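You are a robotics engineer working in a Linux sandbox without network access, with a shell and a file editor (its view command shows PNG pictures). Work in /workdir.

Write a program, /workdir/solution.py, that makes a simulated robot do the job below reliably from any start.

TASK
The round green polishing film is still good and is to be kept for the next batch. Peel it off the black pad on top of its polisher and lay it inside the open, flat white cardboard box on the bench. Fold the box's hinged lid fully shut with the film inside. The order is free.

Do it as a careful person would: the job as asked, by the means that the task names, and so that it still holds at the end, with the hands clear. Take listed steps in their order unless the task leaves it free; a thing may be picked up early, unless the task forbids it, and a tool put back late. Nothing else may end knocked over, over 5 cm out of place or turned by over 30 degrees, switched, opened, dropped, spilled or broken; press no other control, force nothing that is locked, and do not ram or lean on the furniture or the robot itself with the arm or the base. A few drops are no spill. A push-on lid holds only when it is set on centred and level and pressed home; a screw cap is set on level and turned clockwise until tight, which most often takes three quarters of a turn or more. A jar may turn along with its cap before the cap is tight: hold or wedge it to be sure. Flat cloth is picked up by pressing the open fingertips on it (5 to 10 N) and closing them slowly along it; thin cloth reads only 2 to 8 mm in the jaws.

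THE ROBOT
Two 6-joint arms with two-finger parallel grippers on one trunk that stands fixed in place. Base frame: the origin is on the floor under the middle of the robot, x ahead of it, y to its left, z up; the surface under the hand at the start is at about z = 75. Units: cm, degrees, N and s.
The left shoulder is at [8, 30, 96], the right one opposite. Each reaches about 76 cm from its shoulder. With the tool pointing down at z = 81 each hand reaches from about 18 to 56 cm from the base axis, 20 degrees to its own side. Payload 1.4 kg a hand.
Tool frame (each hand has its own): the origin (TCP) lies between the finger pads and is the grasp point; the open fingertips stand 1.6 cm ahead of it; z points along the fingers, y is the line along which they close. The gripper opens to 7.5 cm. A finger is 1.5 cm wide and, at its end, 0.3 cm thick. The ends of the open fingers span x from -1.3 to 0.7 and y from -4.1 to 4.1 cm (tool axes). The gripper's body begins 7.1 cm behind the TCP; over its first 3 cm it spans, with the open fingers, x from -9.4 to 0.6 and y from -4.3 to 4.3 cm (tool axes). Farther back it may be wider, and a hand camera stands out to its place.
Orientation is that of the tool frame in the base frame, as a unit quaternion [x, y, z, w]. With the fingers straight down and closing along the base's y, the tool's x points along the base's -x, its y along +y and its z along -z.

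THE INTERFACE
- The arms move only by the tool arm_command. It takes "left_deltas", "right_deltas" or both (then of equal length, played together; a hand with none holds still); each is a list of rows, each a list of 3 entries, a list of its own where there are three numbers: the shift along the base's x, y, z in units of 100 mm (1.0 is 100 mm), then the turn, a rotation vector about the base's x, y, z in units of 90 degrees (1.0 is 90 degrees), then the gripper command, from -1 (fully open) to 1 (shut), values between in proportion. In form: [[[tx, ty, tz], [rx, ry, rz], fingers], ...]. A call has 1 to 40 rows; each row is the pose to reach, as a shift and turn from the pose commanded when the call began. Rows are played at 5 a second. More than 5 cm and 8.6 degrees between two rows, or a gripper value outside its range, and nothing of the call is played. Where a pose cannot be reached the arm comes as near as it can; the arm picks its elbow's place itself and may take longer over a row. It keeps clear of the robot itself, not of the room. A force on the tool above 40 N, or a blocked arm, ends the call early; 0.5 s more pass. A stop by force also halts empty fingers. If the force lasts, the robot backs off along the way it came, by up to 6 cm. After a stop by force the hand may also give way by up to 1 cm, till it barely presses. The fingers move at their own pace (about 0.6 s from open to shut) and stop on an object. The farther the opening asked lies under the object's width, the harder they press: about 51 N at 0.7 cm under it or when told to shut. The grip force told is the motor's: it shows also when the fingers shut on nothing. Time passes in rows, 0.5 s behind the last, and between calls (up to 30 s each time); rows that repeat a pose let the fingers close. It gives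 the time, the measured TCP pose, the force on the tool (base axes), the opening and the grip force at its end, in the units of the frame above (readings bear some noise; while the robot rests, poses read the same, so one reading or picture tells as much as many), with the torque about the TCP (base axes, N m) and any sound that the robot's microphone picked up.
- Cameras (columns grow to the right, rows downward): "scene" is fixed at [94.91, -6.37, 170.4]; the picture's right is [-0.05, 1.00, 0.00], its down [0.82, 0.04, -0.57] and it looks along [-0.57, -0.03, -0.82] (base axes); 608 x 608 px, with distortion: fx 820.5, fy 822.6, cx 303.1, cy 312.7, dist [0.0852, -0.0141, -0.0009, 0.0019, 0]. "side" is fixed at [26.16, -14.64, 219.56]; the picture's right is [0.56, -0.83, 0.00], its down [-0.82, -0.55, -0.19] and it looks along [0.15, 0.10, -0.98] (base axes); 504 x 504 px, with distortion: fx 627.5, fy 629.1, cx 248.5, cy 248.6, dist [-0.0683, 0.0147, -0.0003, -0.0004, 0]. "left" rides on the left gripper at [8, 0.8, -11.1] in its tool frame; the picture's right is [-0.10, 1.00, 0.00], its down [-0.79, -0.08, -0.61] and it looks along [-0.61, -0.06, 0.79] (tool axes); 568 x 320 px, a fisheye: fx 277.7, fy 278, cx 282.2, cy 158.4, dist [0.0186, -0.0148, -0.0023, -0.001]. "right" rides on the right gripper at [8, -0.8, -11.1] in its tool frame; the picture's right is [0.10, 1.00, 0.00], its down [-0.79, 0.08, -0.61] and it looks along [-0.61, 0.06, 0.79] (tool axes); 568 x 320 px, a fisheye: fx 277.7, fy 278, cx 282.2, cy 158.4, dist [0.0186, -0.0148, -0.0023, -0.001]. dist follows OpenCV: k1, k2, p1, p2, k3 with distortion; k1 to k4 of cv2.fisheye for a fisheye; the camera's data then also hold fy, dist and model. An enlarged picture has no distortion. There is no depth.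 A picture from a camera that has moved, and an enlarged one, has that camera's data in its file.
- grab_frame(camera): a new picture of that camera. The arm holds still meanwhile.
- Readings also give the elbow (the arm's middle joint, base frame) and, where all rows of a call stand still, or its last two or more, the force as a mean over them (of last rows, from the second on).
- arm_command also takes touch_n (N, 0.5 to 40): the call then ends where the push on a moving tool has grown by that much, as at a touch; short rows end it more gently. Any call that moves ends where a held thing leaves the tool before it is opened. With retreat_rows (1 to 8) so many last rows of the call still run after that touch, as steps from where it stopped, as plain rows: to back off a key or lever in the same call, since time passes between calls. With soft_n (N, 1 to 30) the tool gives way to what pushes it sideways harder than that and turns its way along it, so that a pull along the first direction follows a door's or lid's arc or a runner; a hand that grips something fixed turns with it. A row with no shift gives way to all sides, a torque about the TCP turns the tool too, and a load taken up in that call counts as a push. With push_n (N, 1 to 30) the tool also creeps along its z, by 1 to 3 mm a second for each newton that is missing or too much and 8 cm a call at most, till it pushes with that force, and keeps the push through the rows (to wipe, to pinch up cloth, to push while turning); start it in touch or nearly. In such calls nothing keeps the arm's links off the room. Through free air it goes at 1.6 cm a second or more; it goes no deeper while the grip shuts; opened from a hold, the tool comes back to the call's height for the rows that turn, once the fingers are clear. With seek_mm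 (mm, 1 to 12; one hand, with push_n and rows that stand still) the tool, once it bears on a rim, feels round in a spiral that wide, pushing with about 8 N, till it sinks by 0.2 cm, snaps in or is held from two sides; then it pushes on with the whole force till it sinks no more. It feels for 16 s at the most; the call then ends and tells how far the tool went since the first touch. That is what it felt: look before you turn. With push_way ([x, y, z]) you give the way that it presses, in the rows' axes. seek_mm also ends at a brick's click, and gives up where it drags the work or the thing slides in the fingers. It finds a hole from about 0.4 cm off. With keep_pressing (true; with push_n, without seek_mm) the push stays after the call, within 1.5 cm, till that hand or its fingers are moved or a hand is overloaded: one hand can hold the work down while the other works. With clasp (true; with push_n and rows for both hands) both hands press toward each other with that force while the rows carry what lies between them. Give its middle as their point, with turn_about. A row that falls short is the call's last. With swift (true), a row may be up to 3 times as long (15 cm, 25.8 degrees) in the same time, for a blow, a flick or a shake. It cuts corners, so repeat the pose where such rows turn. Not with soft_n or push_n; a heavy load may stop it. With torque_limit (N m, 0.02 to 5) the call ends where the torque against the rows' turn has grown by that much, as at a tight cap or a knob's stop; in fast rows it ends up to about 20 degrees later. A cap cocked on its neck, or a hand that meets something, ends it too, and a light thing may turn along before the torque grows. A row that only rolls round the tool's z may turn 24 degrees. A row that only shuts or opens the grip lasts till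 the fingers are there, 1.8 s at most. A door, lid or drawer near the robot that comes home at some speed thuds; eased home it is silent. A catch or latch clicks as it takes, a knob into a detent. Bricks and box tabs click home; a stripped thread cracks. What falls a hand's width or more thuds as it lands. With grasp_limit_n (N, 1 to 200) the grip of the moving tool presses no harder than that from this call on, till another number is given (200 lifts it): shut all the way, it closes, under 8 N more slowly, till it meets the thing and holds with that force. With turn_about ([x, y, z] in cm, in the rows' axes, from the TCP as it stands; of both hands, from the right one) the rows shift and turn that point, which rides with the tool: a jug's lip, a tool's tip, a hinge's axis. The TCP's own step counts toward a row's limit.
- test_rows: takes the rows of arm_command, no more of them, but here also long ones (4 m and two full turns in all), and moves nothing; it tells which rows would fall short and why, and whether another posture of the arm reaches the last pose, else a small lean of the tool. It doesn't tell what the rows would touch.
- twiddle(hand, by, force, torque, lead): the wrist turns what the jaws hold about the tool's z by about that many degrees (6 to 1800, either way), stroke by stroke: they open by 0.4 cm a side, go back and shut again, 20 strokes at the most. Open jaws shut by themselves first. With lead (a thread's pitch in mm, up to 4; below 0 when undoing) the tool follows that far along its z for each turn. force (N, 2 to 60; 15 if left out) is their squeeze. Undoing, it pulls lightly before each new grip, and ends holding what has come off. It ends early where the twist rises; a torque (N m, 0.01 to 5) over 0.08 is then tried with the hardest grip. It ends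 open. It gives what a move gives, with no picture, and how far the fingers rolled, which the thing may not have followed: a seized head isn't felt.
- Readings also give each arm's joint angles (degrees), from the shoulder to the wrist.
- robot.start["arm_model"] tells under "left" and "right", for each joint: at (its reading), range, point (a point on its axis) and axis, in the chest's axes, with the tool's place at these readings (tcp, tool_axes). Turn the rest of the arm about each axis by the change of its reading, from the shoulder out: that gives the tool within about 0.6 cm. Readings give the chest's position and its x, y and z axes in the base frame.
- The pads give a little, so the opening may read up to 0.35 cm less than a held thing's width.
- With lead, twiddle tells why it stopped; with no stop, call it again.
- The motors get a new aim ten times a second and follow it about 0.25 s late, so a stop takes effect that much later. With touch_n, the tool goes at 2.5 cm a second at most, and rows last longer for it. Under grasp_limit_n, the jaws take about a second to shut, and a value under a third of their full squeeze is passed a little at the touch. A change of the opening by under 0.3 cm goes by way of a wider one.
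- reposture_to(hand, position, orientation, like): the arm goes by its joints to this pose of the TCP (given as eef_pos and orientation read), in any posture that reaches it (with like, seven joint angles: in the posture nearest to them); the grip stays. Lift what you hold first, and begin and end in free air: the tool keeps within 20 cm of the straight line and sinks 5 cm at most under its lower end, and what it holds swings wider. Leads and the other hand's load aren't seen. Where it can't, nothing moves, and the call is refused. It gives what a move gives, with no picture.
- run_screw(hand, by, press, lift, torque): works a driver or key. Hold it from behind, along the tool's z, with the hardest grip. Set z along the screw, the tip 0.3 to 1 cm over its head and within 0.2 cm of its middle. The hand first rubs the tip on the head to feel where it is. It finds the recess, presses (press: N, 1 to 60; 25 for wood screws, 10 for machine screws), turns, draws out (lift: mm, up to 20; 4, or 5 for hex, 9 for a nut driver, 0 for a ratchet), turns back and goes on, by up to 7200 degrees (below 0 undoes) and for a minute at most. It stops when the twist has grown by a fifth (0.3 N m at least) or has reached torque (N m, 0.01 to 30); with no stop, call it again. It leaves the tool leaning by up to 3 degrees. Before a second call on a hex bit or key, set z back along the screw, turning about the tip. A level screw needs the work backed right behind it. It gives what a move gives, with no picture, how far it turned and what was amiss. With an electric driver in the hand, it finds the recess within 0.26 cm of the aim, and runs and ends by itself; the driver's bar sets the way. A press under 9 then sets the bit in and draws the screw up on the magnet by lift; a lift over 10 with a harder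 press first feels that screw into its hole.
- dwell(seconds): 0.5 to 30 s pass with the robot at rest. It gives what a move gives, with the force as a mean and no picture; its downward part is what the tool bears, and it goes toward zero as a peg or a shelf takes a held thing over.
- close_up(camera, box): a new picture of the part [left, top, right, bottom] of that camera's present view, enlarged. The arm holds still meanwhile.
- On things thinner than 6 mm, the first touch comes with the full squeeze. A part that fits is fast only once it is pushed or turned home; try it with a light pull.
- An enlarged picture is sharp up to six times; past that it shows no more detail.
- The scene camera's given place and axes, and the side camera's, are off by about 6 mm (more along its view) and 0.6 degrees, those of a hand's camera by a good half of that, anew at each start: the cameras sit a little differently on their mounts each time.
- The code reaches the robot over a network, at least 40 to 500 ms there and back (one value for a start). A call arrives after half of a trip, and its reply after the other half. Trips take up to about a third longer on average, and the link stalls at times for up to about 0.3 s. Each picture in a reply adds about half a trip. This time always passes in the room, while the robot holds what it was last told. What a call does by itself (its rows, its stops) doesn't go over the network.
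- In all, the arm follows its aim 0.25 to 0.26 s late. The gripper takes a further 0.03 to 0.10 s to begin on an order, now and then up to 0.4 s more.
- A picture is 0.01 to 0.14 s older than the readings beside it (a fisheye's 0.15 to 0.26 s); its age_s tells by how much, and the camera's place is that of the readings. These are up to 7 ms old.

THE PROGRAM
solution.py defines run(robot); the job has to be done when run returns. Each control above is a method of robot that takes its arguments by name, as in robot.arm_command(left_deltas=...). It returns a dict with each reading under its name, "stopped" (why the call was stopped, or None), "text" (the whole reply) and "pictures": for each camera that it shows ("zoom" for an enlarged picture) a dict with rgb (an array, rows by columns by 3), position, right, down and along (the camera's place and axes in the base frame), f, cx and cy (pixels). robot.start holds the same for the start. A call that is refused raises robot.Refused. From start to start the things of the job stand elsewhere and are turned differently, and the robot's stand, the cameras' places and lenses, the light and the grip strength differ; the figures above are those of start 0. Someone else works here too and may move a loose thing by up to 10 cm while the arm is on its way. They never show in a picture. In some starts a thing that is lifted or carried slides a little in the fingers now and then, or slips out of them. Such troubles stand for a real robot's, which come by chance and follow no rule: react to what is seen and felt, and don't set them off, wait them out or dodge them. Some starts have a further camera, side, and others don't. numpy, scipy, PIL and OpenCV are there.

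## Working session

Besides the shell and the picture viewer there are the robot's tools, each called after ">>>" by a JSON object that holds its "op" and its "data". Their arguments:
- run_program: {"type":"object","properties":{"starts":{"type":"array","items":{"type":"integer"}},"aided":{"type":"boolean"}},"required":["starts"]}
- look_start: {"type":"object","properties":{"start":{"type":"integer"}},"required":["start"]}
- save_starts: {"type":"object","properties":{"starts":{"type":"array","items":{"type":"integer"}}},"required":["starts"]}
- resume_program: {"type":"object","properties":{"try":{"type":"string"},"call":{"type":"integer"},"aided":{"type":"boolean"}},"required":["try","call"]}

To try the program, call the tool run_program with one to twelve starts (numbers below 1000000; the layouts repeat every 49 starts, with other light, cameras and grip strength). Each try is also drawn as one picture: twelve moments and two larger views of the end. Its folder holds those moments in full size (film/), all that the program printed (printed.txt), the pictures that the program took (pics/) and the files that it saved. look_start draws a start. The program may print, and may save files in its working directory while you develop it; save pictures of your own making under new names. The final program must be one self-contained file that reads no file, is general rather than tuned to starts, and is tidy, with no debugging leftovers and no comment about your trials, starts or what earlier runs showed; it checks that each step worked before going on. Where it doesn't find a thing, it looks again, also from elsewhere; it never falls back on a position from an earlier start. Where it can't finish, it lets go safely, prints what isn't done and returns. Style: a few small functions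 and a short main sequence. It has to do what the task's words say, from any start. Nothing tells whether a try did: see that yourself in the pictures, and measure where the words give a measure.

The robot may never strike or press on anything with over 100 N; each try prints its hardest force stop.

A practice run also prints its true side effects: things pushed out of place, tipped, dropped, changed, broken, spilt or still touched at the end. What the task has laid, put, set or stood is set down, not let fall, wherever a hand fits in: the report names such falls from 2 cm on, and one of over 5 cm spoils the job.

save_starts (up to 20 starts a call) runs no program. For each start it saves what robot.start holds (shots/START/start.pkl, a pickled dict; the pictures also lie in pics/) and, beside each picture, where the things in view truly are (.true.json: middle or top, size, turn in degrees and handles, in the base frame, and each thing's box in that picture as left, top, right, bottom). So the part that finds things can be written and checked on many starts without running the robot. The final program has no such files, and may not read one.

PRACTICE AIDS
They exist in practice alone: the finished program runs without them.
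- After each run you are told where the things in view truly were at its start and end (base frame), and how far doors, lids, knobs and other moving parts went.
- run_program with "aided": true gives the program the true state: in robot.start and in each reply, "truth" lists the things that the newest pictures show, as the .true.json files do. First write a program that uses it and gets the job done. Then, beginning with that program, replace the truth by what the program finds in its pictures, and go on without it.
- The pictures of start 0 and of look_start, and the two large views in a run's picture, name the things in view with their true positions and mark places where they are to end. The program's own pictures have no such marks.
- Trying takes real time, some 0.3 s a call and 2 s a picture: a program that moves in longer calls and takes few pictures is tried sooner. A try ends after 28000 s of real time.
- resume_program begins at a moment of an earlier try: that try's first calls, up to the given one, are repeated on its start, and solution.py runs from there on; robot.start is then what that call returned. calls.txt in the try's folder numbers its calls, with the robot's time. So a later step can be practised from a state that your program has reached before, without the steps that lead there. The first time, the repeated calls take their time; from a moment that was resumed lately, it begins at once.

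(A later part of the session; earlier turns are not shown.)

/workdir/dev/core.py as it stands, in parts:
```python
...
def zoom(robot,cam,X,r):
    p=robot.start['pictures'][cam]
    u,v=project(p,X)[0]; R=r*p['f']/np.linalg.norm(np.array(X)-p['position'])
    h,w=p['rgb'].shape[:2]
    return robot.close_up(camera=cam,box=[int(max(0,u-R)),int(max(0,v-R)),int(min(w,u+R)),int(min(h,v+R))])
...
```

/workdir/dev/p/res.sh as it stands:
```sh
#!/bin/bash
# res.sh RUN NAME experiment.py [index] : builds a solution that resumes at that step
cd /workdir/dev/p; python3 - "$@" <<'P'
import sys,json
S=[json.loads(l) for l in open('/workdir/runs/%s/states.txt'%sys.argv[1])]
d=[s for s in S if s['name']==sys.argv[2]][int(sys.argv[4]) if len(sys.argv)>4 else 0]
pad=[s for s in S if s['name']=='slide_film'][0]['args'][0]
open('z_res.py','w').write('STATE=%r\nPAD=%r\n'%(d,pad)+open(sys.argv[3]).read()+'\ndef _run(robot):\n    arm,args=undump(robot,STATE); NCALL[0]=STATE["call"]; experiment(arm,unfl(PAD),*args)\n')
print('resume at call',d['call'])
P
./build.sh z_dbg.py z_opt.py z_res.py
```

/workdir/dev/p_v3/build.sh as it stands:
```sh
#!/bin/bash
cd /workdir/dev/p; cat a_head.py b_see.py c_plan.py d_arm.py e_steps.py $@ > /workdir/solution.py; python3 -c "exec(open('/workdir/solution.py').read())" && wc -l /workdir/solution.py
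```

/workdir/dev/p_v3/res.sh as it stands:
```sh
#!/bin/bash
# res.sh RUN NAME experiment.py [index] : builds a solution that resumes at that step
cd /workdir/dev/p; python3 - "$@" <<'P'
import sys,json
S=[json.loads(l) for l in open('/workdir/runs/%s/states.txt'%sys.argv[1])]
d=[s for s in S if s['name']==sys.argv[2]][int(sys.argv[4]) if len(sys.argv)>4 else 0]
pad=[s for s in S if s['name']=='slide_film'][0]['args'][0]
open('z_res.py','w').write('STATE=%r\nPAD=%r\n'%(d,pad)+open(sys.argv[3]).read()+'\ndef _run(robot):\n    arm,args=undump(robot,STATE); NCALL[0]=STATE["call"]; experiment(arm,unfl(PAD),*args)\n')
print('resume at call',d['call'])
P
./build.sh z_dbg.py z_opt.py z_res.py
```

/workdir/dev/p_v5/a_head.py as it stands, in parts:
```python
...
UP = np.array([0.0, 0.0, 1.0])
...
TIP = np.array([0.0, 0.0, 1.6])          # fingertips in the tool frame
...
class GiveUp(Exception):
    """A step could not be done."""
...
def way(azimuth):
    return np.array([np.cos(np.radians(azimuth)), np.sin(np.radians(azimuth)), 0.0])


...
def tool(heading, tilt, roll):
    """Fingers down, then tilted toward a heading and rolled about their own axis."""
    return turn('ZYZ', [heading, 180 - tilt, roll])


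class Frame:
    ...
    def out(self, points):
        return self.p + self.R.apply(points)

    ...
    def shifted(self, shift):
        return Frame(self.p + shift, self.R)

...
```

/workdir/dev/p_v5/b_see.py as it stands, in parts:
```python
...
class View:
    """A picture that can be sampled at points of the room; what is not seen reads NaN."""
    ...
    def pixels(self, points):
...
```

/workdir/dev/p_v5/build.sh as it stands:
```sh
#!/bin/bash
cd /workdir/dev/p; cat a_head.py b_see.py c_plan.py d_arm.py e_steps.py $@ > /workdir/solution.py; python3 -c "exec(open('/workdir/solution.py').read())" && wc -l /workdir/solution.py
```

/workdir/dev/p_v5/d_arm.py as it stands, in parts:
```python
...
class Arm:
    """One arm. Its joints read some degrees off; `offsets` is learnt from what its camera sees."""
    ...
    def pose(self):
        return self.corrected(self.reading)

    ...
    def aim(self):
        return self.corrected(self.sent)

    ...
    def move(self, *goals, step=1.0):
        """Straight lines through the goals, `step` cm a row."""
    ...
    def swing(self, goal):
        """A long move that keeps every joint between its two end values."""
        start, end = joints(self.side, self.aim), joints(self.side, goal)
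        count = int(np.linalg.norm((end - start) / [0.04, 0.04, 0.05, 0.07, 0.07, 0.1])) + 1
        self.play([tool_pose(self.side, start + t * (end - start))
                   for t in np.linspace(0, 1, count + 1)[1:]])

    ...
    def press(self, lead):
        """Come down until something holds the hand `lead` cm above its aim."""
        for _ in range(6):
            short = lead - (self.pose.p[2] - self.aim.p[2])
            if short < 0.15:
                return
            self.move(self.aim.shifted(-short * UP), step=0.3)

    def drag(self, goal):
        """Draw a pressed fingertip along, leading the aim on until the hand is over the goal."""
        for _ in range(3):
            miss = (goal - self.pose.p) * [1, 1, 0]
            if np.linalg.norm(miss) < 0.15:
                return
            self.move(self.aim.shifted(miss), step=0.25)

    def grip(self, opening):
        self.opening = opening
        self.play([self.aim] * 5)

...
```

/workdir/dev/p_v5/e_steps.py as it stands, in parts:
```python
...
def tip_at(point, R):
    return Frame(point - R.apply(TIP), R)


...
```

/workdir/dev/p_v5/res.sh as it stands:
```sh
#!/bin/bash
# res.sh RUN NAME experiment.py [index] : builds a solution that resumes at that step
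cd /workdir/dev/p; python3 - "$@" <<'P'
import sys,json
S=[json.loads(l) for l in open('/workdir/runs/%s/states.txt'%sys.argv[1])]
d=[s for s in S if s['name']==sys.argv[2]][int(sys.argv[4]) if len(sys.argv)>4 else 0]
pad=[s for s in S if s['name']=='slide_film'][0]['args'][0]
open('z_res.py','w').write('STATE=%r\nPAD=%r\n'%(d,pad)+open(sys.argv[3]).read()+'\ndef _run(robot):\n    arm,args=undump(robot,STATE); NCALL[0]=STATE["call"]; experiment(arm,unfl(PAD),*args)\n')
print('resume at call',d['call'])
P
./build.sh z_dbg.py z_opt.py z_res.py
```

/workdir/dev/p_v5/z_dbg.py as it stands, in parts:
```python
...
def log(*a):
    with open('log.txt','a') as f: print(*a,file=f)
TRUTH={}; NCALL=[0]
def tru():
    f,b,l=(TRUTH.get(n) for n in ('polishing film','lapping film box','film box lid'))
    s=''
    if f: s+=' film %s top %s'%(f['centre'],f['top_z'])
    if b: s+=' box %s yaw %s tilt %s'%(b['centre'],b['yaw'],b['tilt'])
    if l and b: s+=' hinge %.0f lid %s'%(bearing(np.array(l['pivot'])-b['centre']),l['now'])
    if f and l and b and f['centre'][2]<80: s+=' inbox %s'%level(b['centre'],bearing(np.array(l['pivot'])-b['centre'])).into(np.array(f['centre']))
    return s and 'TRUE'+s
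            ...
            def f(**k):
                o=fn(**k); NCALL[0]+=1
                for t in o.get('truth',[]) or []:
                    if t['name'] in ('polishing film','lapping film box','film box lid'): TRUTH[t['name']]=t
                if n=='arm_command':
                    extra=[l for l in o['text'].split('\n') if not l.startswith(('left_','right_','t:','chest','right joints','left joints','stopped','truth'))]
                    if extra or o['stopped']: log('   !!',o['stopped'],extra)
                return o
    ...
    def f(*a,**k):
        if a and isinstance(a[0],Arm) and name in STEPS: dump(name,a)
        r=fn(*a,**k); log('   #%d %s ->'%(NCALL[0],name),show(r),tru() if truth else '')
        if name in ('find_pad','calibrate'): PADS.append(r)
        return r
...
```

View /workdir/dev/v.png

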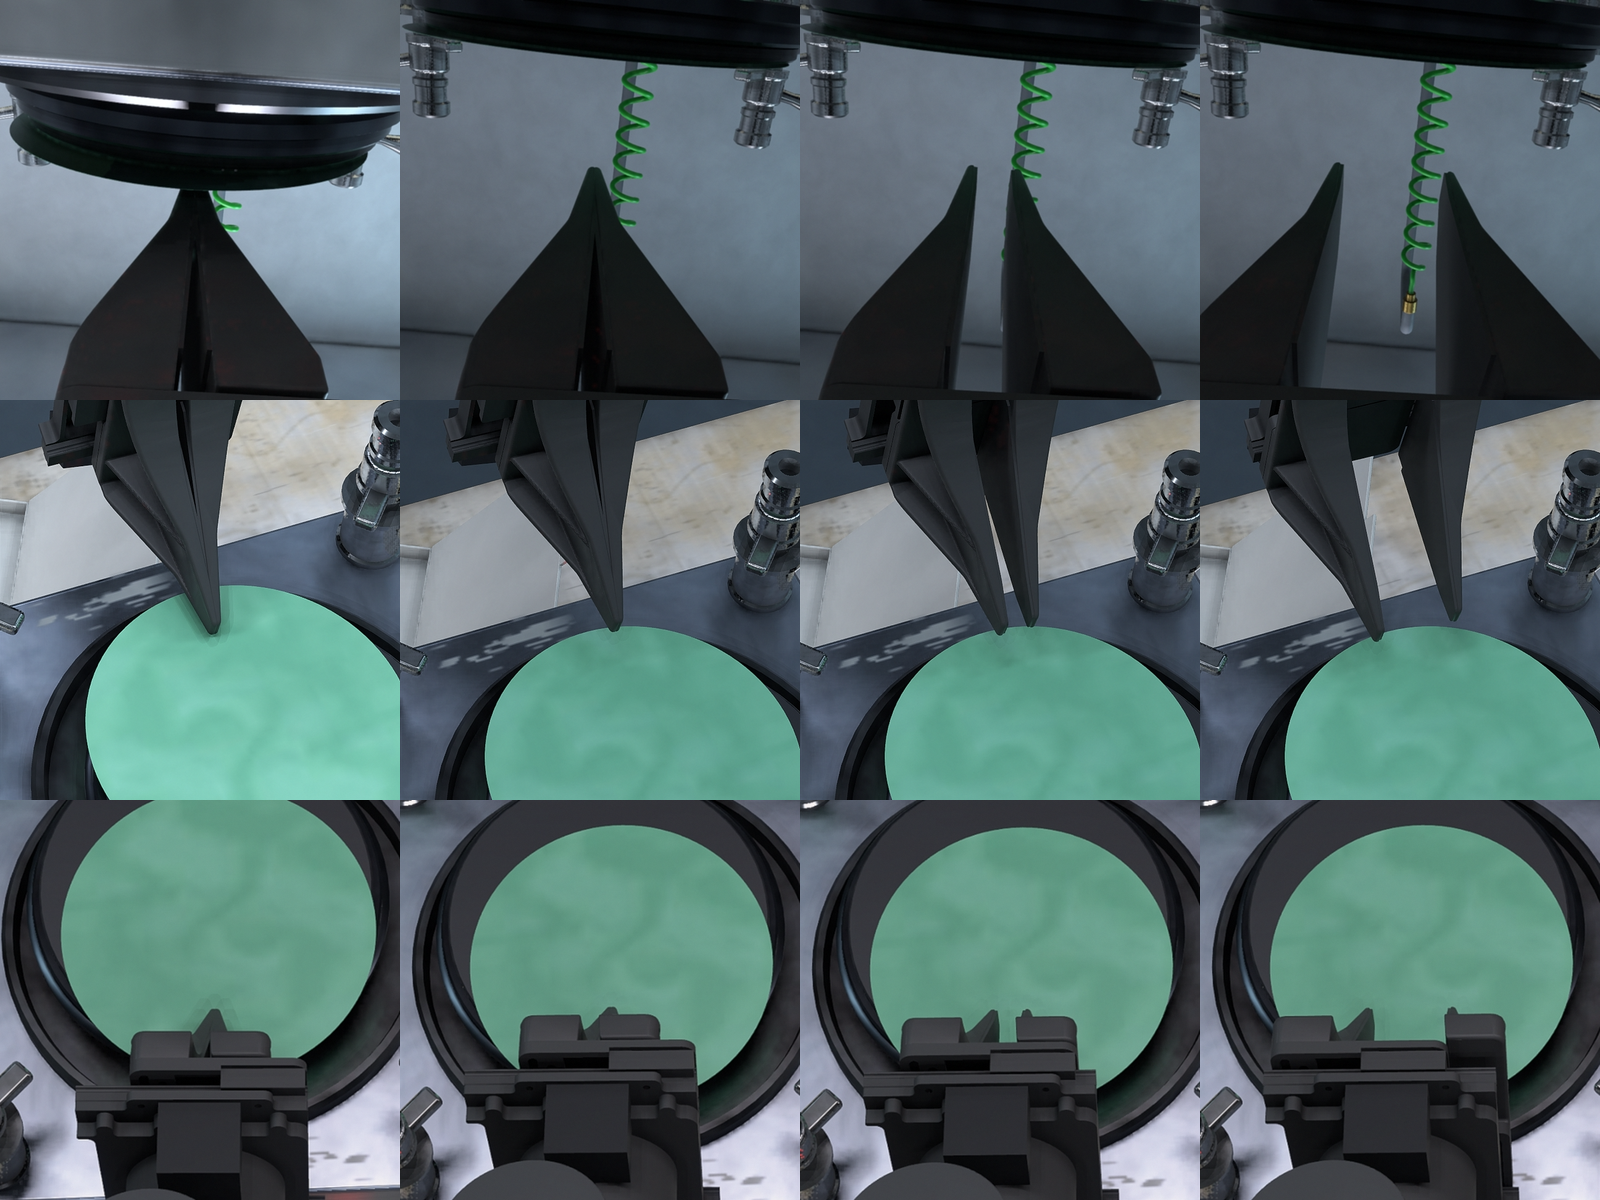

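```bash
cd /workdir/dev/p; cat > x_many.py <<'E'
SHOTS=[]
CAMS={}
SETS=[(77,2.0,0),(77,2.0,1.2),(72,2.0,0),(72,2.0,1.2)]
def film_now(arm):
    arm.robot.grab_frame(camera='scene'); f=TRUTH['polishing film']; return np.array(f['centre']),f['top_z']
def shots(arm,tag):
    arm.robot.close_up(camera=arm.name,box=[184,40,384,240])
    for cam,v in CAMS.items():
        X=arm.pose.out(TIP); u,w=v.pixels(X); Q=8*v.focal[0]/np.linalg.norm(X-v.eye); n=v.grey.shape[0]
        arm.robot.close_up(camera=cam,box=[int(max(0,u-Q)),int(max(0,w-Q)),int(min(n,u+Q)),int(min(n,w+Q))])
    log('SHOT',tag,NCALL[0],tru())
def stroke(arm,pad,start,shift,tilt,lead,opening,tag):
    R=tool(pad.yaw,tilt,0); touch=tip_at(start-R.apply([.7,0,0]),R); arm.opening=opening
    a,_=film_now(arm)
    arm.move(touch.shifted(3*UP),touch.shifted(1.5*UP)); arm.move(touch.shifted(.3*UP),step=.3); arm.press(lead)
    l0=arm.pose.p[2]-arm.aim.p[2]; p0=arm.pose.p; z0=arm.pose.out(TIP+[.7,0,0])[2]-pad.p[2]
    arm.drag(touch.p+shift); l1=arm.pose.p[2]-arm.aim.p[2]; p1=arm.pose.p; b,top=film_now(arm)
    if top>102.3: shots(arm,'tipped')
    arm.move(touch.shifted(shift+2*UP),step=.5); c,top2=film_now(arm)
    log('EXP',tag,tilt,lead,opening,'lags %.1f %.1f z %.2f'%(l0,l1,z0),'tip %.1f film %.1f %.1f'%(np.linalg.norm((p1-p0)[:2]),(b-a)@shift/np.linalg.norm(shift),(c-a)@shift/np.linalg.norm(shift)),'tops',top,top2,'CLING'*(top2>102.3))
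    if top2>102.3:
        shots(arm,'cling'); arm.grip(opening+1.0); shots(arm,'opened'); c,top3=film_now(arm); log('EXP opened',top3,c)
        if top3>102.3:
            arm.grip(opening+3); c,top3=film_now(arm); log('EXP wide',top3,c)
            if top3>102.3: shots(arm,'stuck'); raise GiveUp('stuck')
    return c
def peel_film(arm,pad):
    for cam in ('scene','side'):
        if cam in arm.robot.start['pictures']: CAMS[cam]=View(arm.robot.grab_frame(camera=cam)['pictures'][cam])
    home,_=film_now(arm); out=-way(pad.yaw); R=tool(pad.yaw,72,0)
    arm.swing(tip_at(pad.p+10*out+9*UP,R)); arm.move(tip_at(pad.p+5*out+4*UP,R)); c=home
    for i in range(40):
        c=stroke(arm,pad,pad.p+3*out,3*out,*SETS[i%len(SETS)],'out')
        for _ in range(4):
            off=(c-home)*[1,1,0]
            if np.linalg.norm(off)>5.5: raise GiveUp('off')
            if np.linalg.norm(off)<1.3: break
            c=stroke(arm,pad,pad.p+5.8*out,-off*min(1.2,3.3/np.linalg.norm(off)),72,1.3,1.2,'in')
    raise GiveUp('end of experiment')
E
./build.sh z_dbg.py z_opt.py x_many.py
```

```text
1043 /workdir/solution.py
```

>>> {"op": "run_program", "data": {"starts": [2024,2021,2038], "aided": true}}

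```text
start 2024: the program ran to its end; ended at 758 s after 499 calls; force stops 0; side effects: film green is still touched; picture: runs/050_start2024/film.png
truly, at the start (base frame, cm): polishing film middle [71.8, -1.9, 101.9]; lapping film box middle [42.8, -10.0, 75.7], turned -27.0 degrees; film box lid middle [47.9, -0.2, 82.3], turned to 124.8 degrees (shut 0.0, open 125.0); waste water tub middle [51.0, -33.5, 80.0], turned -90.0 degrees; mains switch middle [53.4, 38.4, 78.5], turned to 12.0 degrees (shut -12.0, open 12.0); short-tailed cable coil middle [37.4, 47.3, 76.1], turned -90.0 degrees; bottle cap middle [56.3, 16.7, 90.2], turned -70.0 degrees; jog key middle [55.4, 45.6, 87.0], slid to -0.0 (shut 0.0, open 0.1); water bottle middle [56.3, 16.7, 82.8], turned -70.0 degrees; down key middle [55.4, 47.9, 87.0], slid to -0.0 (shut 0.0, open 0.1); masking tape roll middle [59.4, 27.3, 76.0], turned -60.0 degrees; up key middle [55.4, 50.1, 87.0], slid to -0.0 (shut 0.0, open 0.1); mains switch middle [53.9, -10.2, 78.5], turned to 12.0 degrees (shut -12.0, open 12.0); front right clamp lever middle [59.7, 37.4, 104.3], turned to 112.0 degrees (shut 0.0, open 115.0); mode key middle [55.4, 52.4, 87.0], slid to -0.0 (shut 0.0, open 0.1); start key middle [55.9, -7.5, 87.0], slid to -0.0 (shut 0.0, open 0.1)
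truly, at the end (base frame, cm): polishing film middle [70.8, -0.9, 105.7]; lapping film box middle [42.8, -10.0, 75.7], turned -27.0 degrees; film box lid middle [47.9, -0.2, 82.3], turned to 124.8 degrees (shut 0.0, open 125.0); rubber polishing pad middle [71.6, -1.8, 101.6], turned -92.0 degrees; platen middle [71.8, -1.9, 100.8], turned to -0.1 degrees (shut 0.0, open 360.0); platen crank middle [71.1, -2.2, 100.0], turned to 0.1 degrees (shut 0.0, open 360.0); front left clamp lever middle [61.4, 8.6, 104.3], turned to 0.0 degrees (shut 0.0, open 115.0); front right clamp lever middle [61.9, -12.9, 104.3], turned to 0.0 degrees (shut 0.0, open 115.0); back left clamp lever middle [80.8, 8.4, 104.3], turned to 0.0 degrees (shut 0.0, open 115.0); back right clamp lever middle [80.1, -13.1, 104.3], turned to 0.0 degrees (shut 0.0, open 115.0); second fibre polisher middle [68.6, -2.2, 91.2], turned -91.0 degrees; down key middle [56.0, -0.8, 87.0], slid to -0.0 (shut 0.0, open 0.1); jog key middle [56.0, -3.0, 87.0], slid to -0.0 (shut 0.0, open 0.1); up key middle [56.0, 1.5, 87.0], slid to -0.0 (shut 0.0, open 0.1); clear key middle [55.9, -5.3, 87.0], slid to -0.0 (shut 0.0, open 0.1); mode key middle [56.1, 3.7, 87.0], slid to -0.0 (shut 0.0, open 0.1)
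truly, parts that move: film box lid turns from 0 (shut) to 125 (open) degrees: 124.8 at the start, 124.8 to 124.8 on the way, 124.8 at the end; mains switch turns from -12 (shut) to 12 (open) degrees: 12 at the start, 12 to 12 on the way, 12 at the end; jog key slides from 0 (shut) to 1 (open) mm: -0 at the start, -0 to -0 on the way, -0 at the end; down key slides from 0 (shut) to 1 (open) mm: -0 at the start, -0 to -0 on the way, -0 at the end; up key slides from 0 (shut) to 1 (open) mm: -0 at the start, -0 to -0 on the way, -0 at the end; mains switch turns from -12 (shut) to 12 (open) degrees: 12 at the start, 12 to 12 on the way, 12 at the end; front right clamp lever turns from 0 (shut) to 115 (open) degrees: 112 at the start, 0 to 112 on the way, 0 at the end; mode key slides from 0 (shut) to 1 (open) mm: -0 at the start, -0 to -0 on the way, -0 at the end
Not done: the film is not in the box and the lid is not shut (stuck).

start 2021: the program ran to its end; ended at 1013 s after 790 calls; force stops 0; side effects: film green is still touched; picture: runs/050_start2021/film.png
truly, at the start (base frame, cm): polishing film middle [71.8, -6.9, 101.9]; lapping film box middle [44.7, -10.5, 75.7], turned 85.0 degrees; film box lid middle [33.7, -9.5, 82.3], turned to 125.0 degrees (shut 0.0, open 125.0); start key middle [55.4, 36.2, 87.0], slid to -0.0 (shut 0.0, open 0.1); waste water tub middle [51.0, -38.5, 80.0], turned -90.0 degrees; mains switch middle [53.4, 33.4, 78.5], turned to 12.0 degrees (shut -12.0, open 12.0); short-tailed cable coil middle [37.4, 42.3, 76.1], turned -90.0 degrees; mains switch middle [53.9, -15.2, 78.5], turned to 12.0 degrees (shut -12.0, open 12.0); mode key middle [55.4, 47.4, 87.0], slid to -0.0 (shut 0.0, open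 0.1); start key middle [55.9, -12.5, 87.0], slid to -0.0 (shut 0.0, open 0.1); masking tape roll middle [59.4, 22.3, 76.0], turned -60.0 degrees; bottle cap middle [56.3, 11.7, 90.2], turned -70.0 degrees; front right clamp lever middle [59.7, 32.4, 104.3], turned to 112.0 degrees (shut 0.0, open 115.0); water bottle middle [56.3, 11.7, 82.8], turned -70.0 degrees; clear key middle [55.9, -10.3, 87.0], slid to -0.0 (shut 0.0, open 0.1); cable tail middle [52.1, 50.4, 77.2]
truly, at the end (base frame, cm): polishing film middle [72.3, -9.1, 108.8]; lapping film box middle [44.7, -10.5, 75.7], turned 85.0 degrees; film box lid middle [33.7, -9.5, 82.3], turned to 125.0 degrees (shut 0.0, open 125.0); rubber polishing pad middle [71.5, -6.9, 101.6], turned -92.0 degrees; platen middle [71.8, -6.9, 100.8], turned to -0.1 degrees (shut 0.0, open 360.0); platen crank middle [71.1, -7.2, 100.0], turned to 0.1 degrees (shut 0.0, open 360.0); front right clamp lever middle [61.9, -17.9, 104.3], turned to 0.0 degrees (shut 0.0, open 115.0); front left clamp lever middle [61.4, 3.6, 104.3], turned to 0.0 degrees (shut 0.0, open 115.0); back right clamp lever middle [80.1, -18.1, 104.3], turned to 0.0 degrees (shut 0.0, open 115.0); back left clamp lever middle [80.8, 3.4, 104.3], turned to 0.0 degrees (shut 0.0, open 115.0); second fibre polisher middle [68.6, -7.2, 91.2], turned -91.0 degrees; jog key middle [56.0, -8.0, 87.0], slid to -0.0 (shut 0.0, open 0.1); down key middle [56.0, -5.8, 87.0], slid to -0.0 (shut 0.0, open 0.1); clear key middle [55.9, -10.3, 87.0], slid to -0.0 (shut 0.0, open 0.1); up key middle [56.0, -3.5, 87.0], slid to -0.0 (shut 0.0, open 0.1); start key middle [55.9, -12.5, 87.0], slid to -0.0 (shut 0.0, open 0.1)
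truly, parts that move: film box lid turns from 0 (shut) to 125 (open) degrees: 125 at the start, 125 to 125 on the way, 125 at the end; start key slides from 0 (shut) to 1 (open) mm: -0 at the start, -0 to -0 on the way, -0 at the end; mains switch turns from -12 (shut) to 12 (open) degrees: 12 at the start, 12 to 12 on the way, 12 at the end; mains switch turns from -12 (shut) to 12 (open) degrees: 12 at the start, 12 to 12 on the way, 12 at the end; mode key slides from 0 (shut) to 1 (open) mm: -0 at the start, -0 to -0 on the way, -0 at the end; front right clamp lever turns from 0 (shut) to 115 (open) degrees: 112 at the start, 0 to 112 on the way, 0 at the end; clear key slides from 0 (shut) to 1 (open) mm: -0 at the start, -0 to -0 on the way, -0 at the end; jog key slides from 0 (shut) to 1 (open) mm: -0 at the start, -0 to -0 on the way, -0 at the end
Not done: the film is not in the box and the lid is not shut (stuck).

start 2038: the program ran to its end; ended at 113 s after 87 calls; force stops 0; side effects: film green is still touched; picture: runs/050_start2038/film.png
truly, at the start (base frame, cm): polishing film middle [66.8, -1.9, 101.9]; lapping film box middle [35.3, -0.8, 75.7], turned -180.0 degrees; film box lid middle [35.4, -11.9, 82.3], turned to 125.0 degrees (shut 0.0, open 125.0); waste water tub middle [46.0, -33.5, 80.0], turned -90.0 degrees; start key middle [50.4, 41.2, 87.0], slid to -0.0 (shut 0.0, open 0.1); mains switch middle [48.4, 38.4, 78.5], turned to 12.0 degrees (shut -12.0, open 12.0); clear key middle [50.4, 43.4, 87.0], slid to -0.0 (shut 0.0, open 0.1); bottle cap middle [51.3, 16.7, 90.2], turned -70.0 degrees; jog key middle [50.4, 45.6, 87.0], slid to -0.0 (shut 0.0, open 0.1); water bottle middle [51.3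, 16.7, 82.8], turned -70.0 degrees; masking tape roll middle [54.4, 27.3, 76.0], turned -60.0 degrees; down key middle [50.4, 47.9, 87.0], slid to -0.0 (shut 0.0, open 0.1); short-tailed cable coil middle [32.4, 47.3, 76.1], turned -90.0 degrees; up key middle [50.4, 50.1, 87.0], slid to -0.0 (shut 0.0, open 0.1); front right clamp lever middle [54.7, 37.4, 104.3], turned to 112.0 degrees (shut 0.0, open 115.0); mains switch middle [48.9, -10.2, 78.5], turned to 12.0 degrees (shut -12.0, open 12.0)
truly, at the end (base frame, cm): polishing film middle [66.5, -2.4, 108.9]; lapping film box middle [35.3, -0.8, 75.7], turned -180.0 degrees; film box lid middle [35.4, -11.9, 82.3], turned to 125.0 degrees (shut 0.0, open 125.0); rubber polishing pad middle [66.8, -2.0, 101.6], turned -90.0 degrees; platen middle [66.8, -1.9, 100.8], turned to -0.0 degrees (shut 0.0, open 360.0); platen crank middle [66.1, -2.2, 100.0], turned to 0.0 degrees (shut 0.0, open 360.0); front left clamp lever middle [56.4, 8.6, 104.3], turned to -0.0 degrees (shut 0.0, open 115.0); front right clamp lever middle [56.9, -12.9, 104.3], turned to 0.0 degrees (shut 0.0, open 115.0); back left clamp lever middle [75.8, 8.4, 104.3], turned to 0.0 degrees (shut 0.0, open 115.0); back right clamp lever middle [75.1, -13.1, 104.3], turned to 0.0 degrees (shut 0.0, open 115.0); second fibre polisher middle [63.6, -2.2, 91.2], turned -91.0 degrees; down key middle [51.0, -0.8, 87.0], slid to -0.0 (shut 0.0, open 0.1); jog key middle [51.0, -3.0, 87.0], slid to -0.0 (shut 0.0, open 0.1); up key middle [51.0, 1.5, 87.0], slid to -0.0 (shut 0.0, open 0.1); clear key middle [50.9, -5.3, 87.0], slid to -0.0 (shut 0.0, open 0.1); mode key middle [51.1, 3.7, 87.0], slid to -0.0 (shut 0.0, open 0.1)
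truly, parts that move: film box lid turns from 0 (shut) to 125 (open) degrees: 125 at the start, 125 to 125 on the way, 125 at the end; start key slides from 0 (shut) to 1 (open) mm: -0 at the start, -0 to -0 on the way, -0 at the end; mains switch turns from -12 (shut) to 12 (open) degrees: 12 at the start, 12 to 12 on the way, 12 at the end; clear key slides from 0 (shut) to 1 (open) mm: -0 at the start, -0 to -0 on the way, -0 at the end; jog key slides from 0 (shut) to 1 (open) mm: -0 at the start, -0 to -0 on the way, -0 at the end; down key slides from 0 (shut) to 1 (open) mm: -0 at the start, -0 to -0 on the way, -0 at the end; up key slides from 0 (shut) to 1 (open) mm: -0 at the start, -0 to -0 on the way, -0 at the end; front right clamp lever turns from 0 (shut) to 115 (open) degrees: 112 at the start, 0 to 112 on the way, 0 at the end
Not done: the film is not in the box and the lid is not shut (stuck).
```

```bash
cd /workdir/runs; for d in 050_*; do echo $d; grep -c 'EXP out' $d/log.txt; grep -E 'CLING|SHOT|opened|wide|Trace|Error' $d/log.txt | cut -c1-150; done; grep 'EXP' 050_start2024/log.txt | head -30
```

```text
050_start2021
36
SHOT tipped 773 TRUE film [72.7, -6.7, 102.4] top 103.4 box [44.7, -10.5, 75.7] yaw 85.0 tilt 0 hinge 175 lid 125.0
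EXP in 72 1.3 1.2 lags 1.2 1.2 z 0.37 tip 3.2 film 3.5 3.6 tops 103.4 105.7 CLING
SHOT cling 778 TRUE film [72.6, -7.4, 103.6] top 105.6 box [44.7, -10.5, 75.7] yaw 85.0 tilt 0 hinge 175 lid 125.0
SHOT opened 782 TRUE film [72.6, -8.0, 103.6] top 105.5 box [44.7, -10.5, 75.7] yaw 85.0 tilt 0 hinge 175 lid 125.0
EXP opened 105.5 [ 72.6  -8.  103.6]
EXP wide 105.5 [ 72.6  -9.  103.5]
SHOT stuck 788 TRUE film [72.6, -9.0, 103.5] top 105.5 box [44.7, -10.5, 75.7] yaw 85.0 tilt 0 hinge 175 lid 125.0
050_start2024
23
SHOT tipped 482 TRUE film [72.2, -1.6, 102.3] top 103.2 box [42.8, -10.0, 75.7] yaw -27.0 tilt 0 hinge 63 lid 124.8
EXP in 72 1.3 1.2 lags 1.3 1.4 z 0.55 tip 2.9 film 3.3 3.2 tops 103.2 104.1 CLING
SHOT cling 487 TRUE film [72.1, -1.6, 103.2] top 104.1 box [42.8, -10.0, 75.7] yaw -27.0 tilt 0 hinge 63 lid 124.8
SHOT opened 491 TRUE film [72.1, -1.0, 103.4] top 105.0 box [42.8, -10.0, 75.7] yaw -27.0 tilt 0 hinge 63 lid 124.8
EXP opened 105.0 [ 72.1  -1.  103.4]
EXP wide 104.4 [ 72.1  -0.1 103. ]
SHOT stuck 497 TRUE film [72.1, -0.1, 103.0] top 104.5 box [42.8, -10.0, 75.7] yaw -27.0 tilt 0 hinge 63 lid 124.8
050_start2038
2
SHOT tipped 70 TRUE film [66.9, -1.2, 102.5] top 103.9 box [35.3, -0.8, 75.7] yaw -180.0 tilt 0 hinge -90 lid 125.0
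EXP in 72 1.3 1.2 lags 1.3 1.4 z 0.08 tip 2.6 film 2.6 2.5 tops 103.9 106.1 CLING
SHOT cling 75 TRUE film [66.8, -1.1, 104.9] top 106.1 box [35.3, -0.8, 75.7] yaw -180.0 tilt 0 hinge -90 lid 125.0
SHOT opened 79 TRUE film [66.8, -1.5, 104.0] top 104.4 box [35.3, -0.8, 75.7] yaw -180.0 tilt 0 hinge -90 lid 125.0
EXP opened 104.4 [ 66.8  -1.5 104. ]
EXP wide 104.7 [ 66.7  -2.4 103.5]
SHOT stuck 85 TRUE film [66.7, -2.4, 103.5] top 104.7 box [35.3, -0.8, 75.7] yaw -180.0 tilt 0 hinge -90 lid 125.0
EXP out 77 2.0 0 lags 1.9 1.9 z 0.37 tip 3.3 film 2.3 2.4 tops 101.9 101.9 
EXP in 72 1.3 1.2 lags 1.2 1.2 z 0.39 tip 2.7 film 3.0 3.0 tops 101.9 101.9 
EXP out 77 2.0 1.2 lags 1.9 1.8 z 0.41 tip 3.4 film 2.3 2.6 tops 101.9 101.9 
EXP in 72 1.3 1.2 lags 1.3 1.3 z 0.41 tip 2.4 film 2.5 2.5 tops 101.9 101.9 
EXP out 72 2.0 0 lags 1.9 1.8 z 0.41 tip 3.3 film 2.4 2.6 tops 101.9 101.9 
EXP in 72 1.3 1.2 lags 1.3 1.3 z 0.39 tip 2.6 film 2.7 2.7 tops 101.9 101.9 
EXP out 72 2.0 1.2 lags 1.9 1.8 z 0.44 tip 3.3 film 2.5 2.8 tops 101.9 101.9 
EXP in 72 1.3 1.2 lags 1.2 1.2 z 0.42 tip 2.7 film 3.0 3.0 tops 101.9 101.9 
EXP out 77 2.0 0 lags 1.9 1.8 z 0.41 tip 3.3 film 2.4 2.4 tops 101.9 101.9 
EXP in 72 1.3 1.2 lags 1.2 1.2 z 0.40 tip 2.3 film 2.3 2.3 tops 101.9 101.9 
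EXP out 77 2.0 1.2 lags 1.9 1.8 z 0.44 tip 3.2 film 2.4 2.7 tops 101.9 101.9 
EXP in 72 1.3 1.2 lags 1.2 1.3 z 0.37 tip 2.9 film 3.0 3.0 tops 101.9 101.9 
EXP out 72 2.0 0 lags 2.0 1.9 z 0.39 tip 3.4 film 2.4 2.5 tops 101.9 101.9 
EXP in 72 1.3 1.2 lags 1.3 1.3 z 0.39 tip 2.2 film 2.5 2.5 tops 101.9 101.9 
EXP out 72 2.0 1.2 lags 1.9 1.8 z 0.43 tip 3.3 film 2.4 2.7 tops 101.9 101.9 
EXP in 72 1.3 1.2 lags 1.2 1.2 z 0.39 tip 2.8 film 3.0 3.0 tops 101.9 101.9 
EXP out 77 2.0 0 lags 1.9 1.8 z 0.41 tip 3.4 film 2.3 2.5 tops 101.9 101.9 
EXP in 72 1.3 1.2 lags 1.2 1.2 z 0.34 tip 2.2 film 2.4 2.4 tops 101.9 101.9 
EXP out 77 2.0 1.2 lags 1.9 1.8 z 0.41 tip 3.3 film 2.5 2.7 tops 101.9 101.9 
EXP in 72 1.3 1.2 lags 1.3 1.3 z 0.36 tip 2.7 film 3.0 3.0 tops 101.9 101.9 
EXP out 72 2.0 0 lags 1.9 1.8 z 0.40 tip 3.3 film 2.5 2.7 tops 101.9 101.9 
EXP in 72 1.3 1.2 lags 1.3 1.3 z 0.39 tip 2.4 film 2.6 2.6 tops 101.9 101.9 
EXP out 72 2.0 1.2 lags 1.9 1.8 z 0.45 tip 3.3 film 2.2 2.5 tops 101.9 101.9 
EXP in 72 1.3 1.2 lags 1.2 1.2 z 0.38 tip 2.3 film 2.6 2.6 tops 101.9 101.9 
EXP out 77 2.0 0 lags 1.9 1.8 z 0.42 tip 3.4 film 2.4 2.6 tops 101.9 101.9 
EXP in 72 1.3 1.2 lags 1.3 1.4 z 0.38 tip 2.4 film 2.7 2.7 tops 101.9 101.9 
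EXP out 77 2.0 1.2 lags 1.9 1.8 z 0.43 tip 3.3 film 2.4 2.6 tops 101.9 101.9 
EXP in 72 1.3 1.2 lags 1.2 1.2 z 0.39 tip 2.5 film 2.6 2.6 tops 101.9 101.9 
EXP out 72 2.0 0 lags 2.0 1.9 z 0.36 tip 3.4 film 2.6 2.7 tops 101.9 101.9 
EXP in 72 1.3 1.2 lags 1.3 1.3 z 0.37 tip 2.7 film 2.8 2.8 tops 101.9 101.9 
```

```bash
cd /workdir/runs; python3 -c "
from PIL import Image
import glob
W=Image.new('RGB',(1600,1600))
fs=sorted(glob.glob('050_start2024/pics/*zoom.png'),key=lambda f:int(f.split('/')[-1].split('_')[0]))[-12:]
for k,f in enumerate(fs):
    W.paste(Image.open(f).resize((400,400),Image.LANCZOS),(400*(k//3),400*(k%3)))
fs=sorted(glob.glob('050_start2038/pics/*zoom.png'),key=lambda f:int(f.split('/')[-1].split('_')[0]))
import json
fs=fs[-12:]
for k,f in enumerate(fs[1::3]):
    W.paste(Image.open(f).resize((400,400),Image.LANCZOS),(400*k,1200))
W.save('/workdir/dev/v.png')
"
```

```text
(no output)
```

View /workdir/dev/v.png

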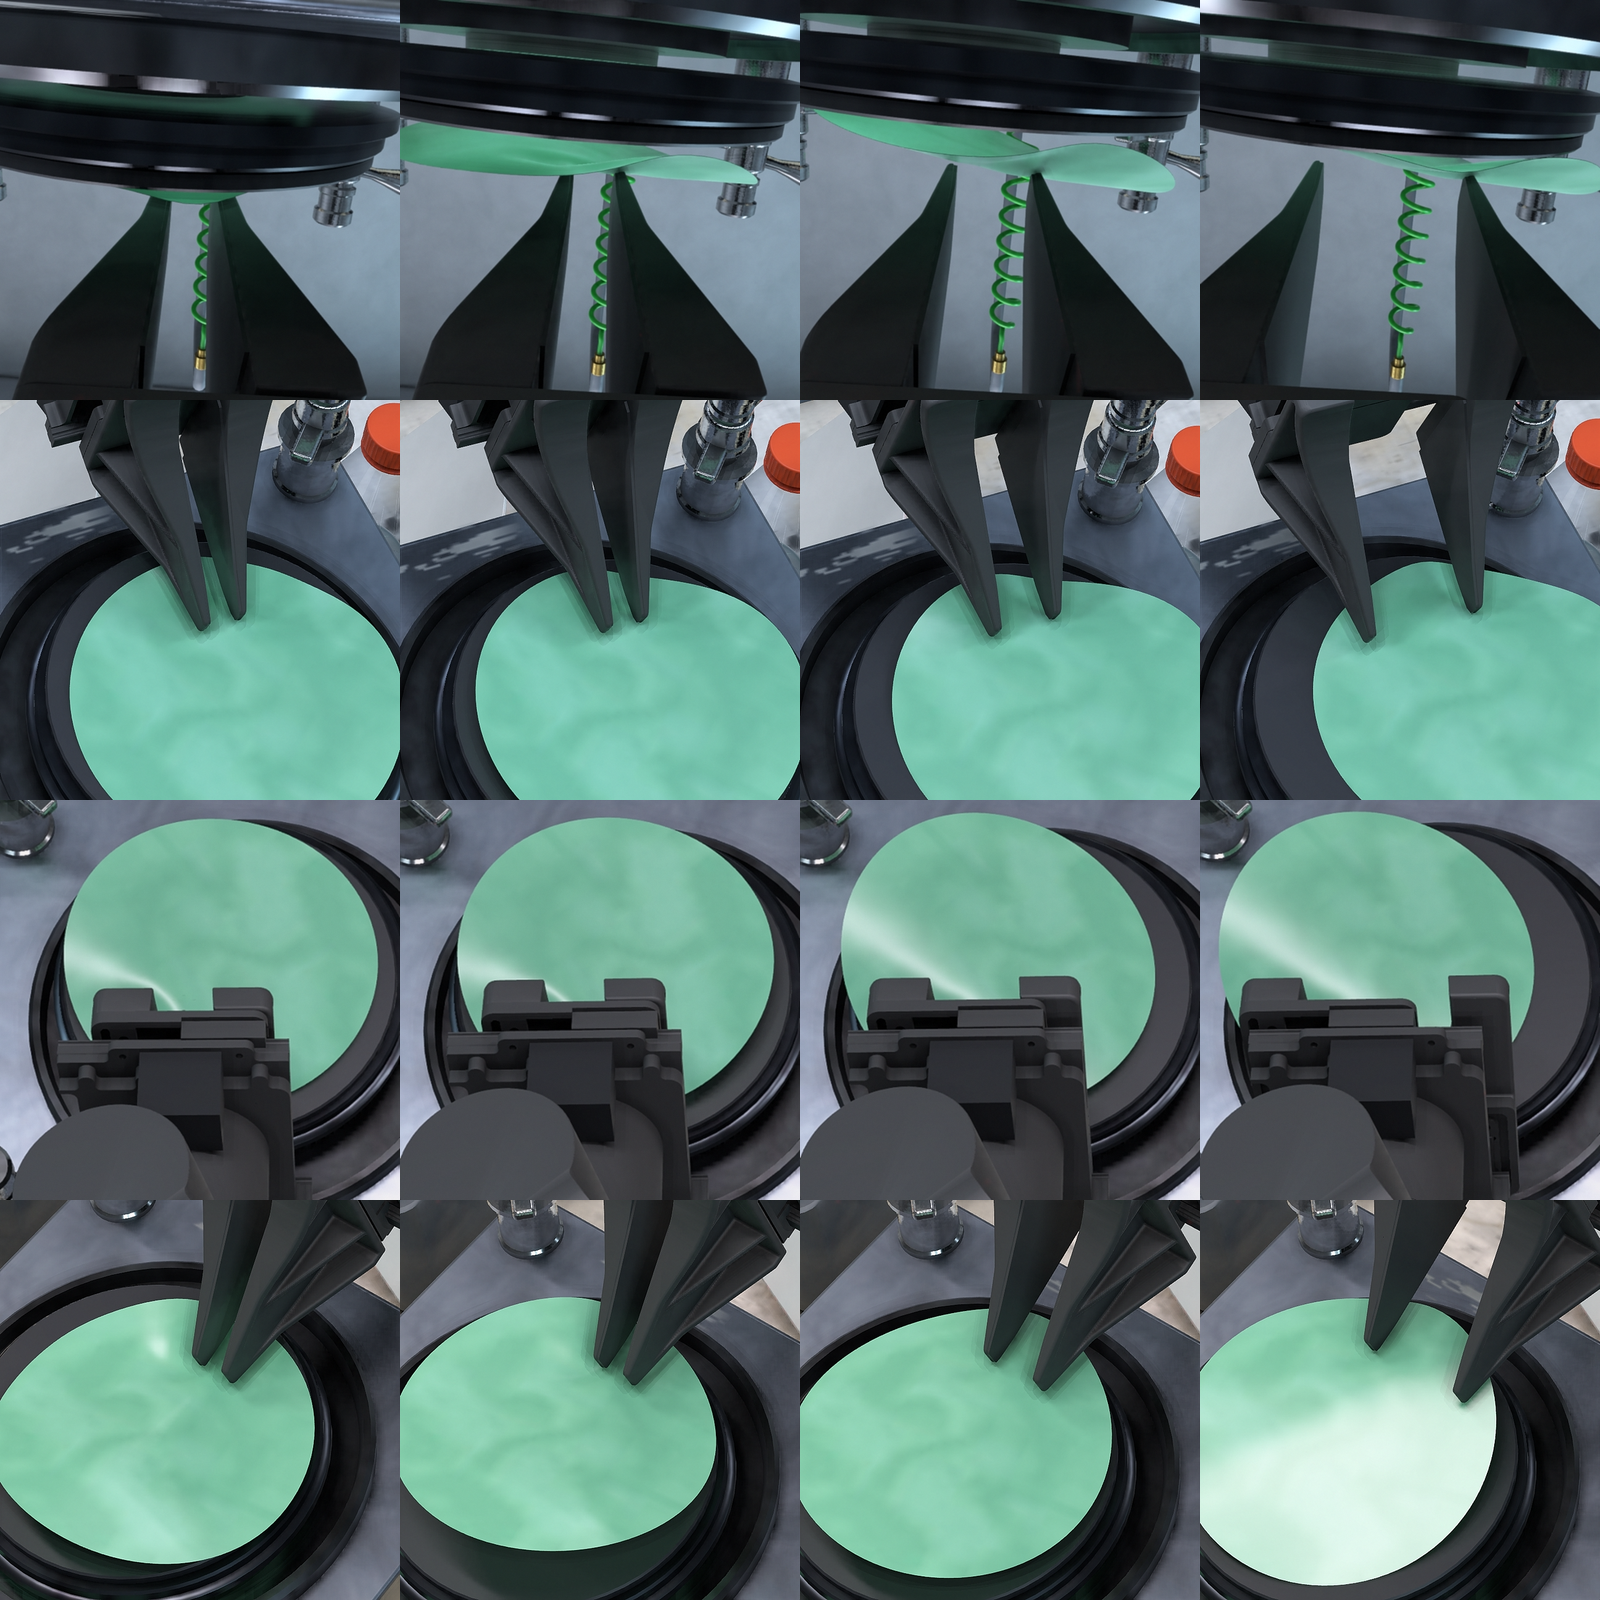

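```bash
cd /workdir/runs; grep -E '^#(6[0-9]|7[0-9]) ' 050_start2038/log.txt | cut -c1-170; sed -n 66,76p 050_start2038/calls.txt; cd /workdir/dev/p; cat > x_free.py <<'E'
SHOTS=[]
def film_now(arm):
    arm.robot.grab_frame(camera='scene'); f=TRUTH['polishing film']; return np.array(f['centre']),f['top_z']
def experiment(arm,pad,_):
    log('NOW',film_now(arm))
E
sed -i "s/if s\['name'\]=='slide_film'/if s['name'] in ('slide_film','peel_film')/" res.sh; cut -c1-60 /workdir/runs/050_start2038/states.txt; grep -E 'offsets|calibrate' /workdir/runs/050_start2038/log.txt
```

```text
#60 stroke:1019 r t 93.7 cmd [ 60.78  -2.69 103.44] lag [-0.11  0.03  0.86] dR [-0.  -0.5  0.1] w 1.22 F [0.4 0.4 2. ] cl 3.8 el 59
#61 stroke:1019+ r t 94.7 cmd [ 60.78  -2.69 102.99] lag [-0.11  0.01  0.94] dR [ 0.1 -0.7  0.2] w 1.22 F [0.5 0.4 2.8] cl 3.8 el 61
#62 stroke:1019+ r t 95.8 cmd [ 60.78  -2.69 102.63] lag [-0.11 -0.02  1.04] dR [ 0.1 -0.7  0.2] w 1.22 F [-0.6  0.5  2.2] cl 3.8 el 62
#63 stroke:1019+ r t 96.6 cmd [ 60.78  -2.69 102.37] lag [-0.12  0.    1.03] dR [ 0.2 -0.7  0.3] w 1.22 F [-0.3 -0.1  2. ] cl 3.8 el 63
#64 stroke:1019+ r t 97.4 cmd [ 60.78  -2.69 102.1 ] lag [-0.08  0.    1.09] dR [ 0.1 -0.8  0.2] w 1.22 F [0.7 0.2 2.2] cl 3.6 el 63
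#65 stroke:1019+ r t 98.2 cmd [ 60.78  -2.69 101.89] lag [0.01 0.08 1.3 ] dR [ 0.5 -1.2  0.2] w 1.22 F [0.8 1.6 2.5] cl 3.4 el 64
#66 stroke:1021+ r t 101.0 cmd [ 63.28  -1.81 101.89] lag [-0.07  0.07  1.37] dR [ 0.9 -1.8 -0.1] w 1.22 F [-8.7 -5.2 -1.7] cl 2.4 el 53
#71 stroke:1023 r t 103.6 cmd [ 63.3   -1.73 105.14] lag [-0.14 -0.06  0.37] dR [ 0.2 -0.5  0. ] w 1.22 F [-4.7 -2.9 -1.8] cl 2.4 el 46
#76 stroke:1026 r t 106.3 cmd [ 63.3   -1.73 105.14] lag [-0.18 -0.01  0.39] dR [ 0.2 -0.5  0. ] w 2.17 F [ 0.  -0.3 -0.4] cl 2.4 el 46
66 101.0 s arm_command
67 101.2 s grab_frame
68 101.3 s close_up
69 101.4 s close_up
70 101.6 s close_up
71 103.6 s arm_command
72 103.7 s grab_frame
73 103.8 s close_up
74 104.0 s close_up
75 104.1 s close_up
76 106.3 s arm_command
{"call": 12, "name": "find_box", "side": -1, "opening": 0, "
   offsets [ 0.   0.  -0.1 -0.6  0.8 -0.5]
   offsets [-0.   0.1 -0.  -1.6  1.5 -1.6]
   #21 calibrate -> <[ 67.88  -2.8  101.98] yaw -0.9 tilt [0. 0.]> TRUE film [66.8, -1.9, 101.9] top 101.9 box [35.3, -0.8, 75.7] yaw -180.0 tilt 0 hinge -90 lid 125.0
```

```bash
cd /workdir/dev/p; cat > x_free.py <<'E'
SHOTS=[]
def film_now(arm):
    arm.robot.grab_frame(camera='scene'); f=TRUTH['polishing film']; return np.array(f['centre']),f['top_z']
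def _run(robot):
    arm=Arm(robot,-1); log('NOW',film_now(arm))
E
./build.sh z_dbg.py z_opt.py x_free.py
```

```text
1009 /workdir/solution.py
```

>>> {"op": "resume_program", "data": {"try": "050_start2038", "call": 72, "aided": true}}

```text
start 2038: the program ran to its end; ended at 103 s after 1 calls; force stops 0; side effects: film green is still touched; picture: runs/051_start2038/film.png
truly, at the start (base frame, cm): polishing film middle [66.8, -1.9, 101.9]; lapping film box middle [35.3, -0.8, 75.7], turned -180.0 degrees; film box lid middle [35.4, -11.9, 82.3], turned to 125.0 degrees (shut 0.0, open 125.0); waste water tub middle [46.0, -33.5, 80.0], turned -90.0 degrees; start key middle [50.4, 41.2, 87.0], slid to -0.0 (shut 0.0, open 0.1); mains switch middle [48.4, 38.4, 78.5], turned to 12.0 degrees (shut -12.0, open 12.0); clear key middle [50.4, 43.4, 87.0], slid to -0.0 (shut 0.0, open 0.1); bottle cap middle [51.3, 16.7, 90.2], turned -70.0 degrees; jog key middle [50.4, 45.6, 87.0], slid to -0.0 (shut 0.0, open 0.1); water bottle middle [51.3, 16.7, 82.8], turned -70.0 degrees; masking tape roll middle [54.4, 27.3, 76.0], turned -60.0 degrees; down key middle [50.4, 47.9, 87.0], slid to -0.0 (shut 0.0, open 0.1); short-tailed cable coil middle [32.4, 47.3, 76.1], turned -90.0 degrees; up key middle [50.4, 50.1, 87.0], slid to -0.0 (shut 0.0, open 0.1); front right clamp lever middle [54.7, 37.4, 104.3], turned to 112.0 degrees (shut 0.0, open 115.0); mains switch middle [48.9, -10.2, 78.5], turned to 12.0 degrees (shut -12.0, open 12.0)
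truly, at the end (base frame, cm): polishing film middle [67.0, -1.9, 103.9]; lapping film box middle [35.3, -0.8, 75.7], turned -180.0 degrees; film box lid middle [35.4, -11.9, 82.3], turned to 125.0 degrees (shut 0.0, open 125.0); rubber polishing pad middle [66.8, -2.0, 101.6], turned -90.0 degrees; platen middle [66.8, -1.9, 100.8], turned to -0.0 degrees (shut 0.0, open 360.0); platen crank middle [66.1, -2.2, 100.0], turned to 0.0 degrees (shut 0.0, open 360.0); front left clamp lever middle [56.4, 8.6, 104.3], turned to 0.0 degrees (shut 0.0, open 115.0); front right clamp lever middle [56.9, -12.9, 104.3], turned to 0.0 degrees (shut 0.0, open 115.0); back left clamp lever middle [75.8, 8.4, 104.3], turned to 0.0 degrees (shut 0.0, open 115.0); back right clamp lever middle [75.1, -13.1, 104.3], turned to 0.0 degrees (shut 0.0, open 115.0); second fibre polisher middle [63.6, -2.2, 91.2], turned -91.0 degrees; down key middle [51.0, -0.8, 87.0], slid to -0.0 (shut 0.0, open 0.1); up key middle [51.0, 1.5, 87.0], slid to -0.0 (shut 0.0, open 0.1); jog key middle [51.0, -3.0, 87.0], slid to -0.0 (shut 0.0, open 0.1); mode key middle [51.1, 3.7, 87.0], slid to -0.0 (shut 0.0, open 0.1); clear key middle [50.9, -5.3, 87.0], slid to -0.0 (shut 0.0, open 0.1)
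truly, parts that move: film box lid turns from 0 (shut) to 125 (open) degrees: 125 at the start, 125 to 125 on the way, 125 at the end; start key slides from 0 (shut) to 1 (open) mm: -0 at the start, -0 to -0 on the way, -0 at the end; mains switch turns from -12 (shut) to 12 (open) degrees: 12 at the start, 12 to 12 on the way, 12 at the end; clear key slides from 0 (shut) to 1 (open) mm: -0 at the start, -0 to -0 on the way, -0 at the end; jog key slides from 0 (shut) to 1 (open) mm: -0 at the start, -0 to -0 on the way, -0 at the end; down key slides from 0 (shut) to 1 (open) mm: -0 at the start, -0 to -0 on the way, -0 at the end; up key slides from 0 (shut) to 1 (open) mm: -0 at the start, -0 to -0 on the way, -0 at the end; front right clamp lever turns from 0 (shut) to 115 (open) degrees: 112 at the start, 0 to 112 on the way, 0 at the end
```

```bash
cd /workdir/dev/p; cat > x_free.py <<'E'
SHOTS=[]
def _run(robot):
    robot.close_up(camera='right',box=[184,40,384,240]); robot.grab_frame(camera='right')
E
./build.sh z_dbg.py z_opt.py x_free.py
```

```text
1007 /workdir/solution.py
```

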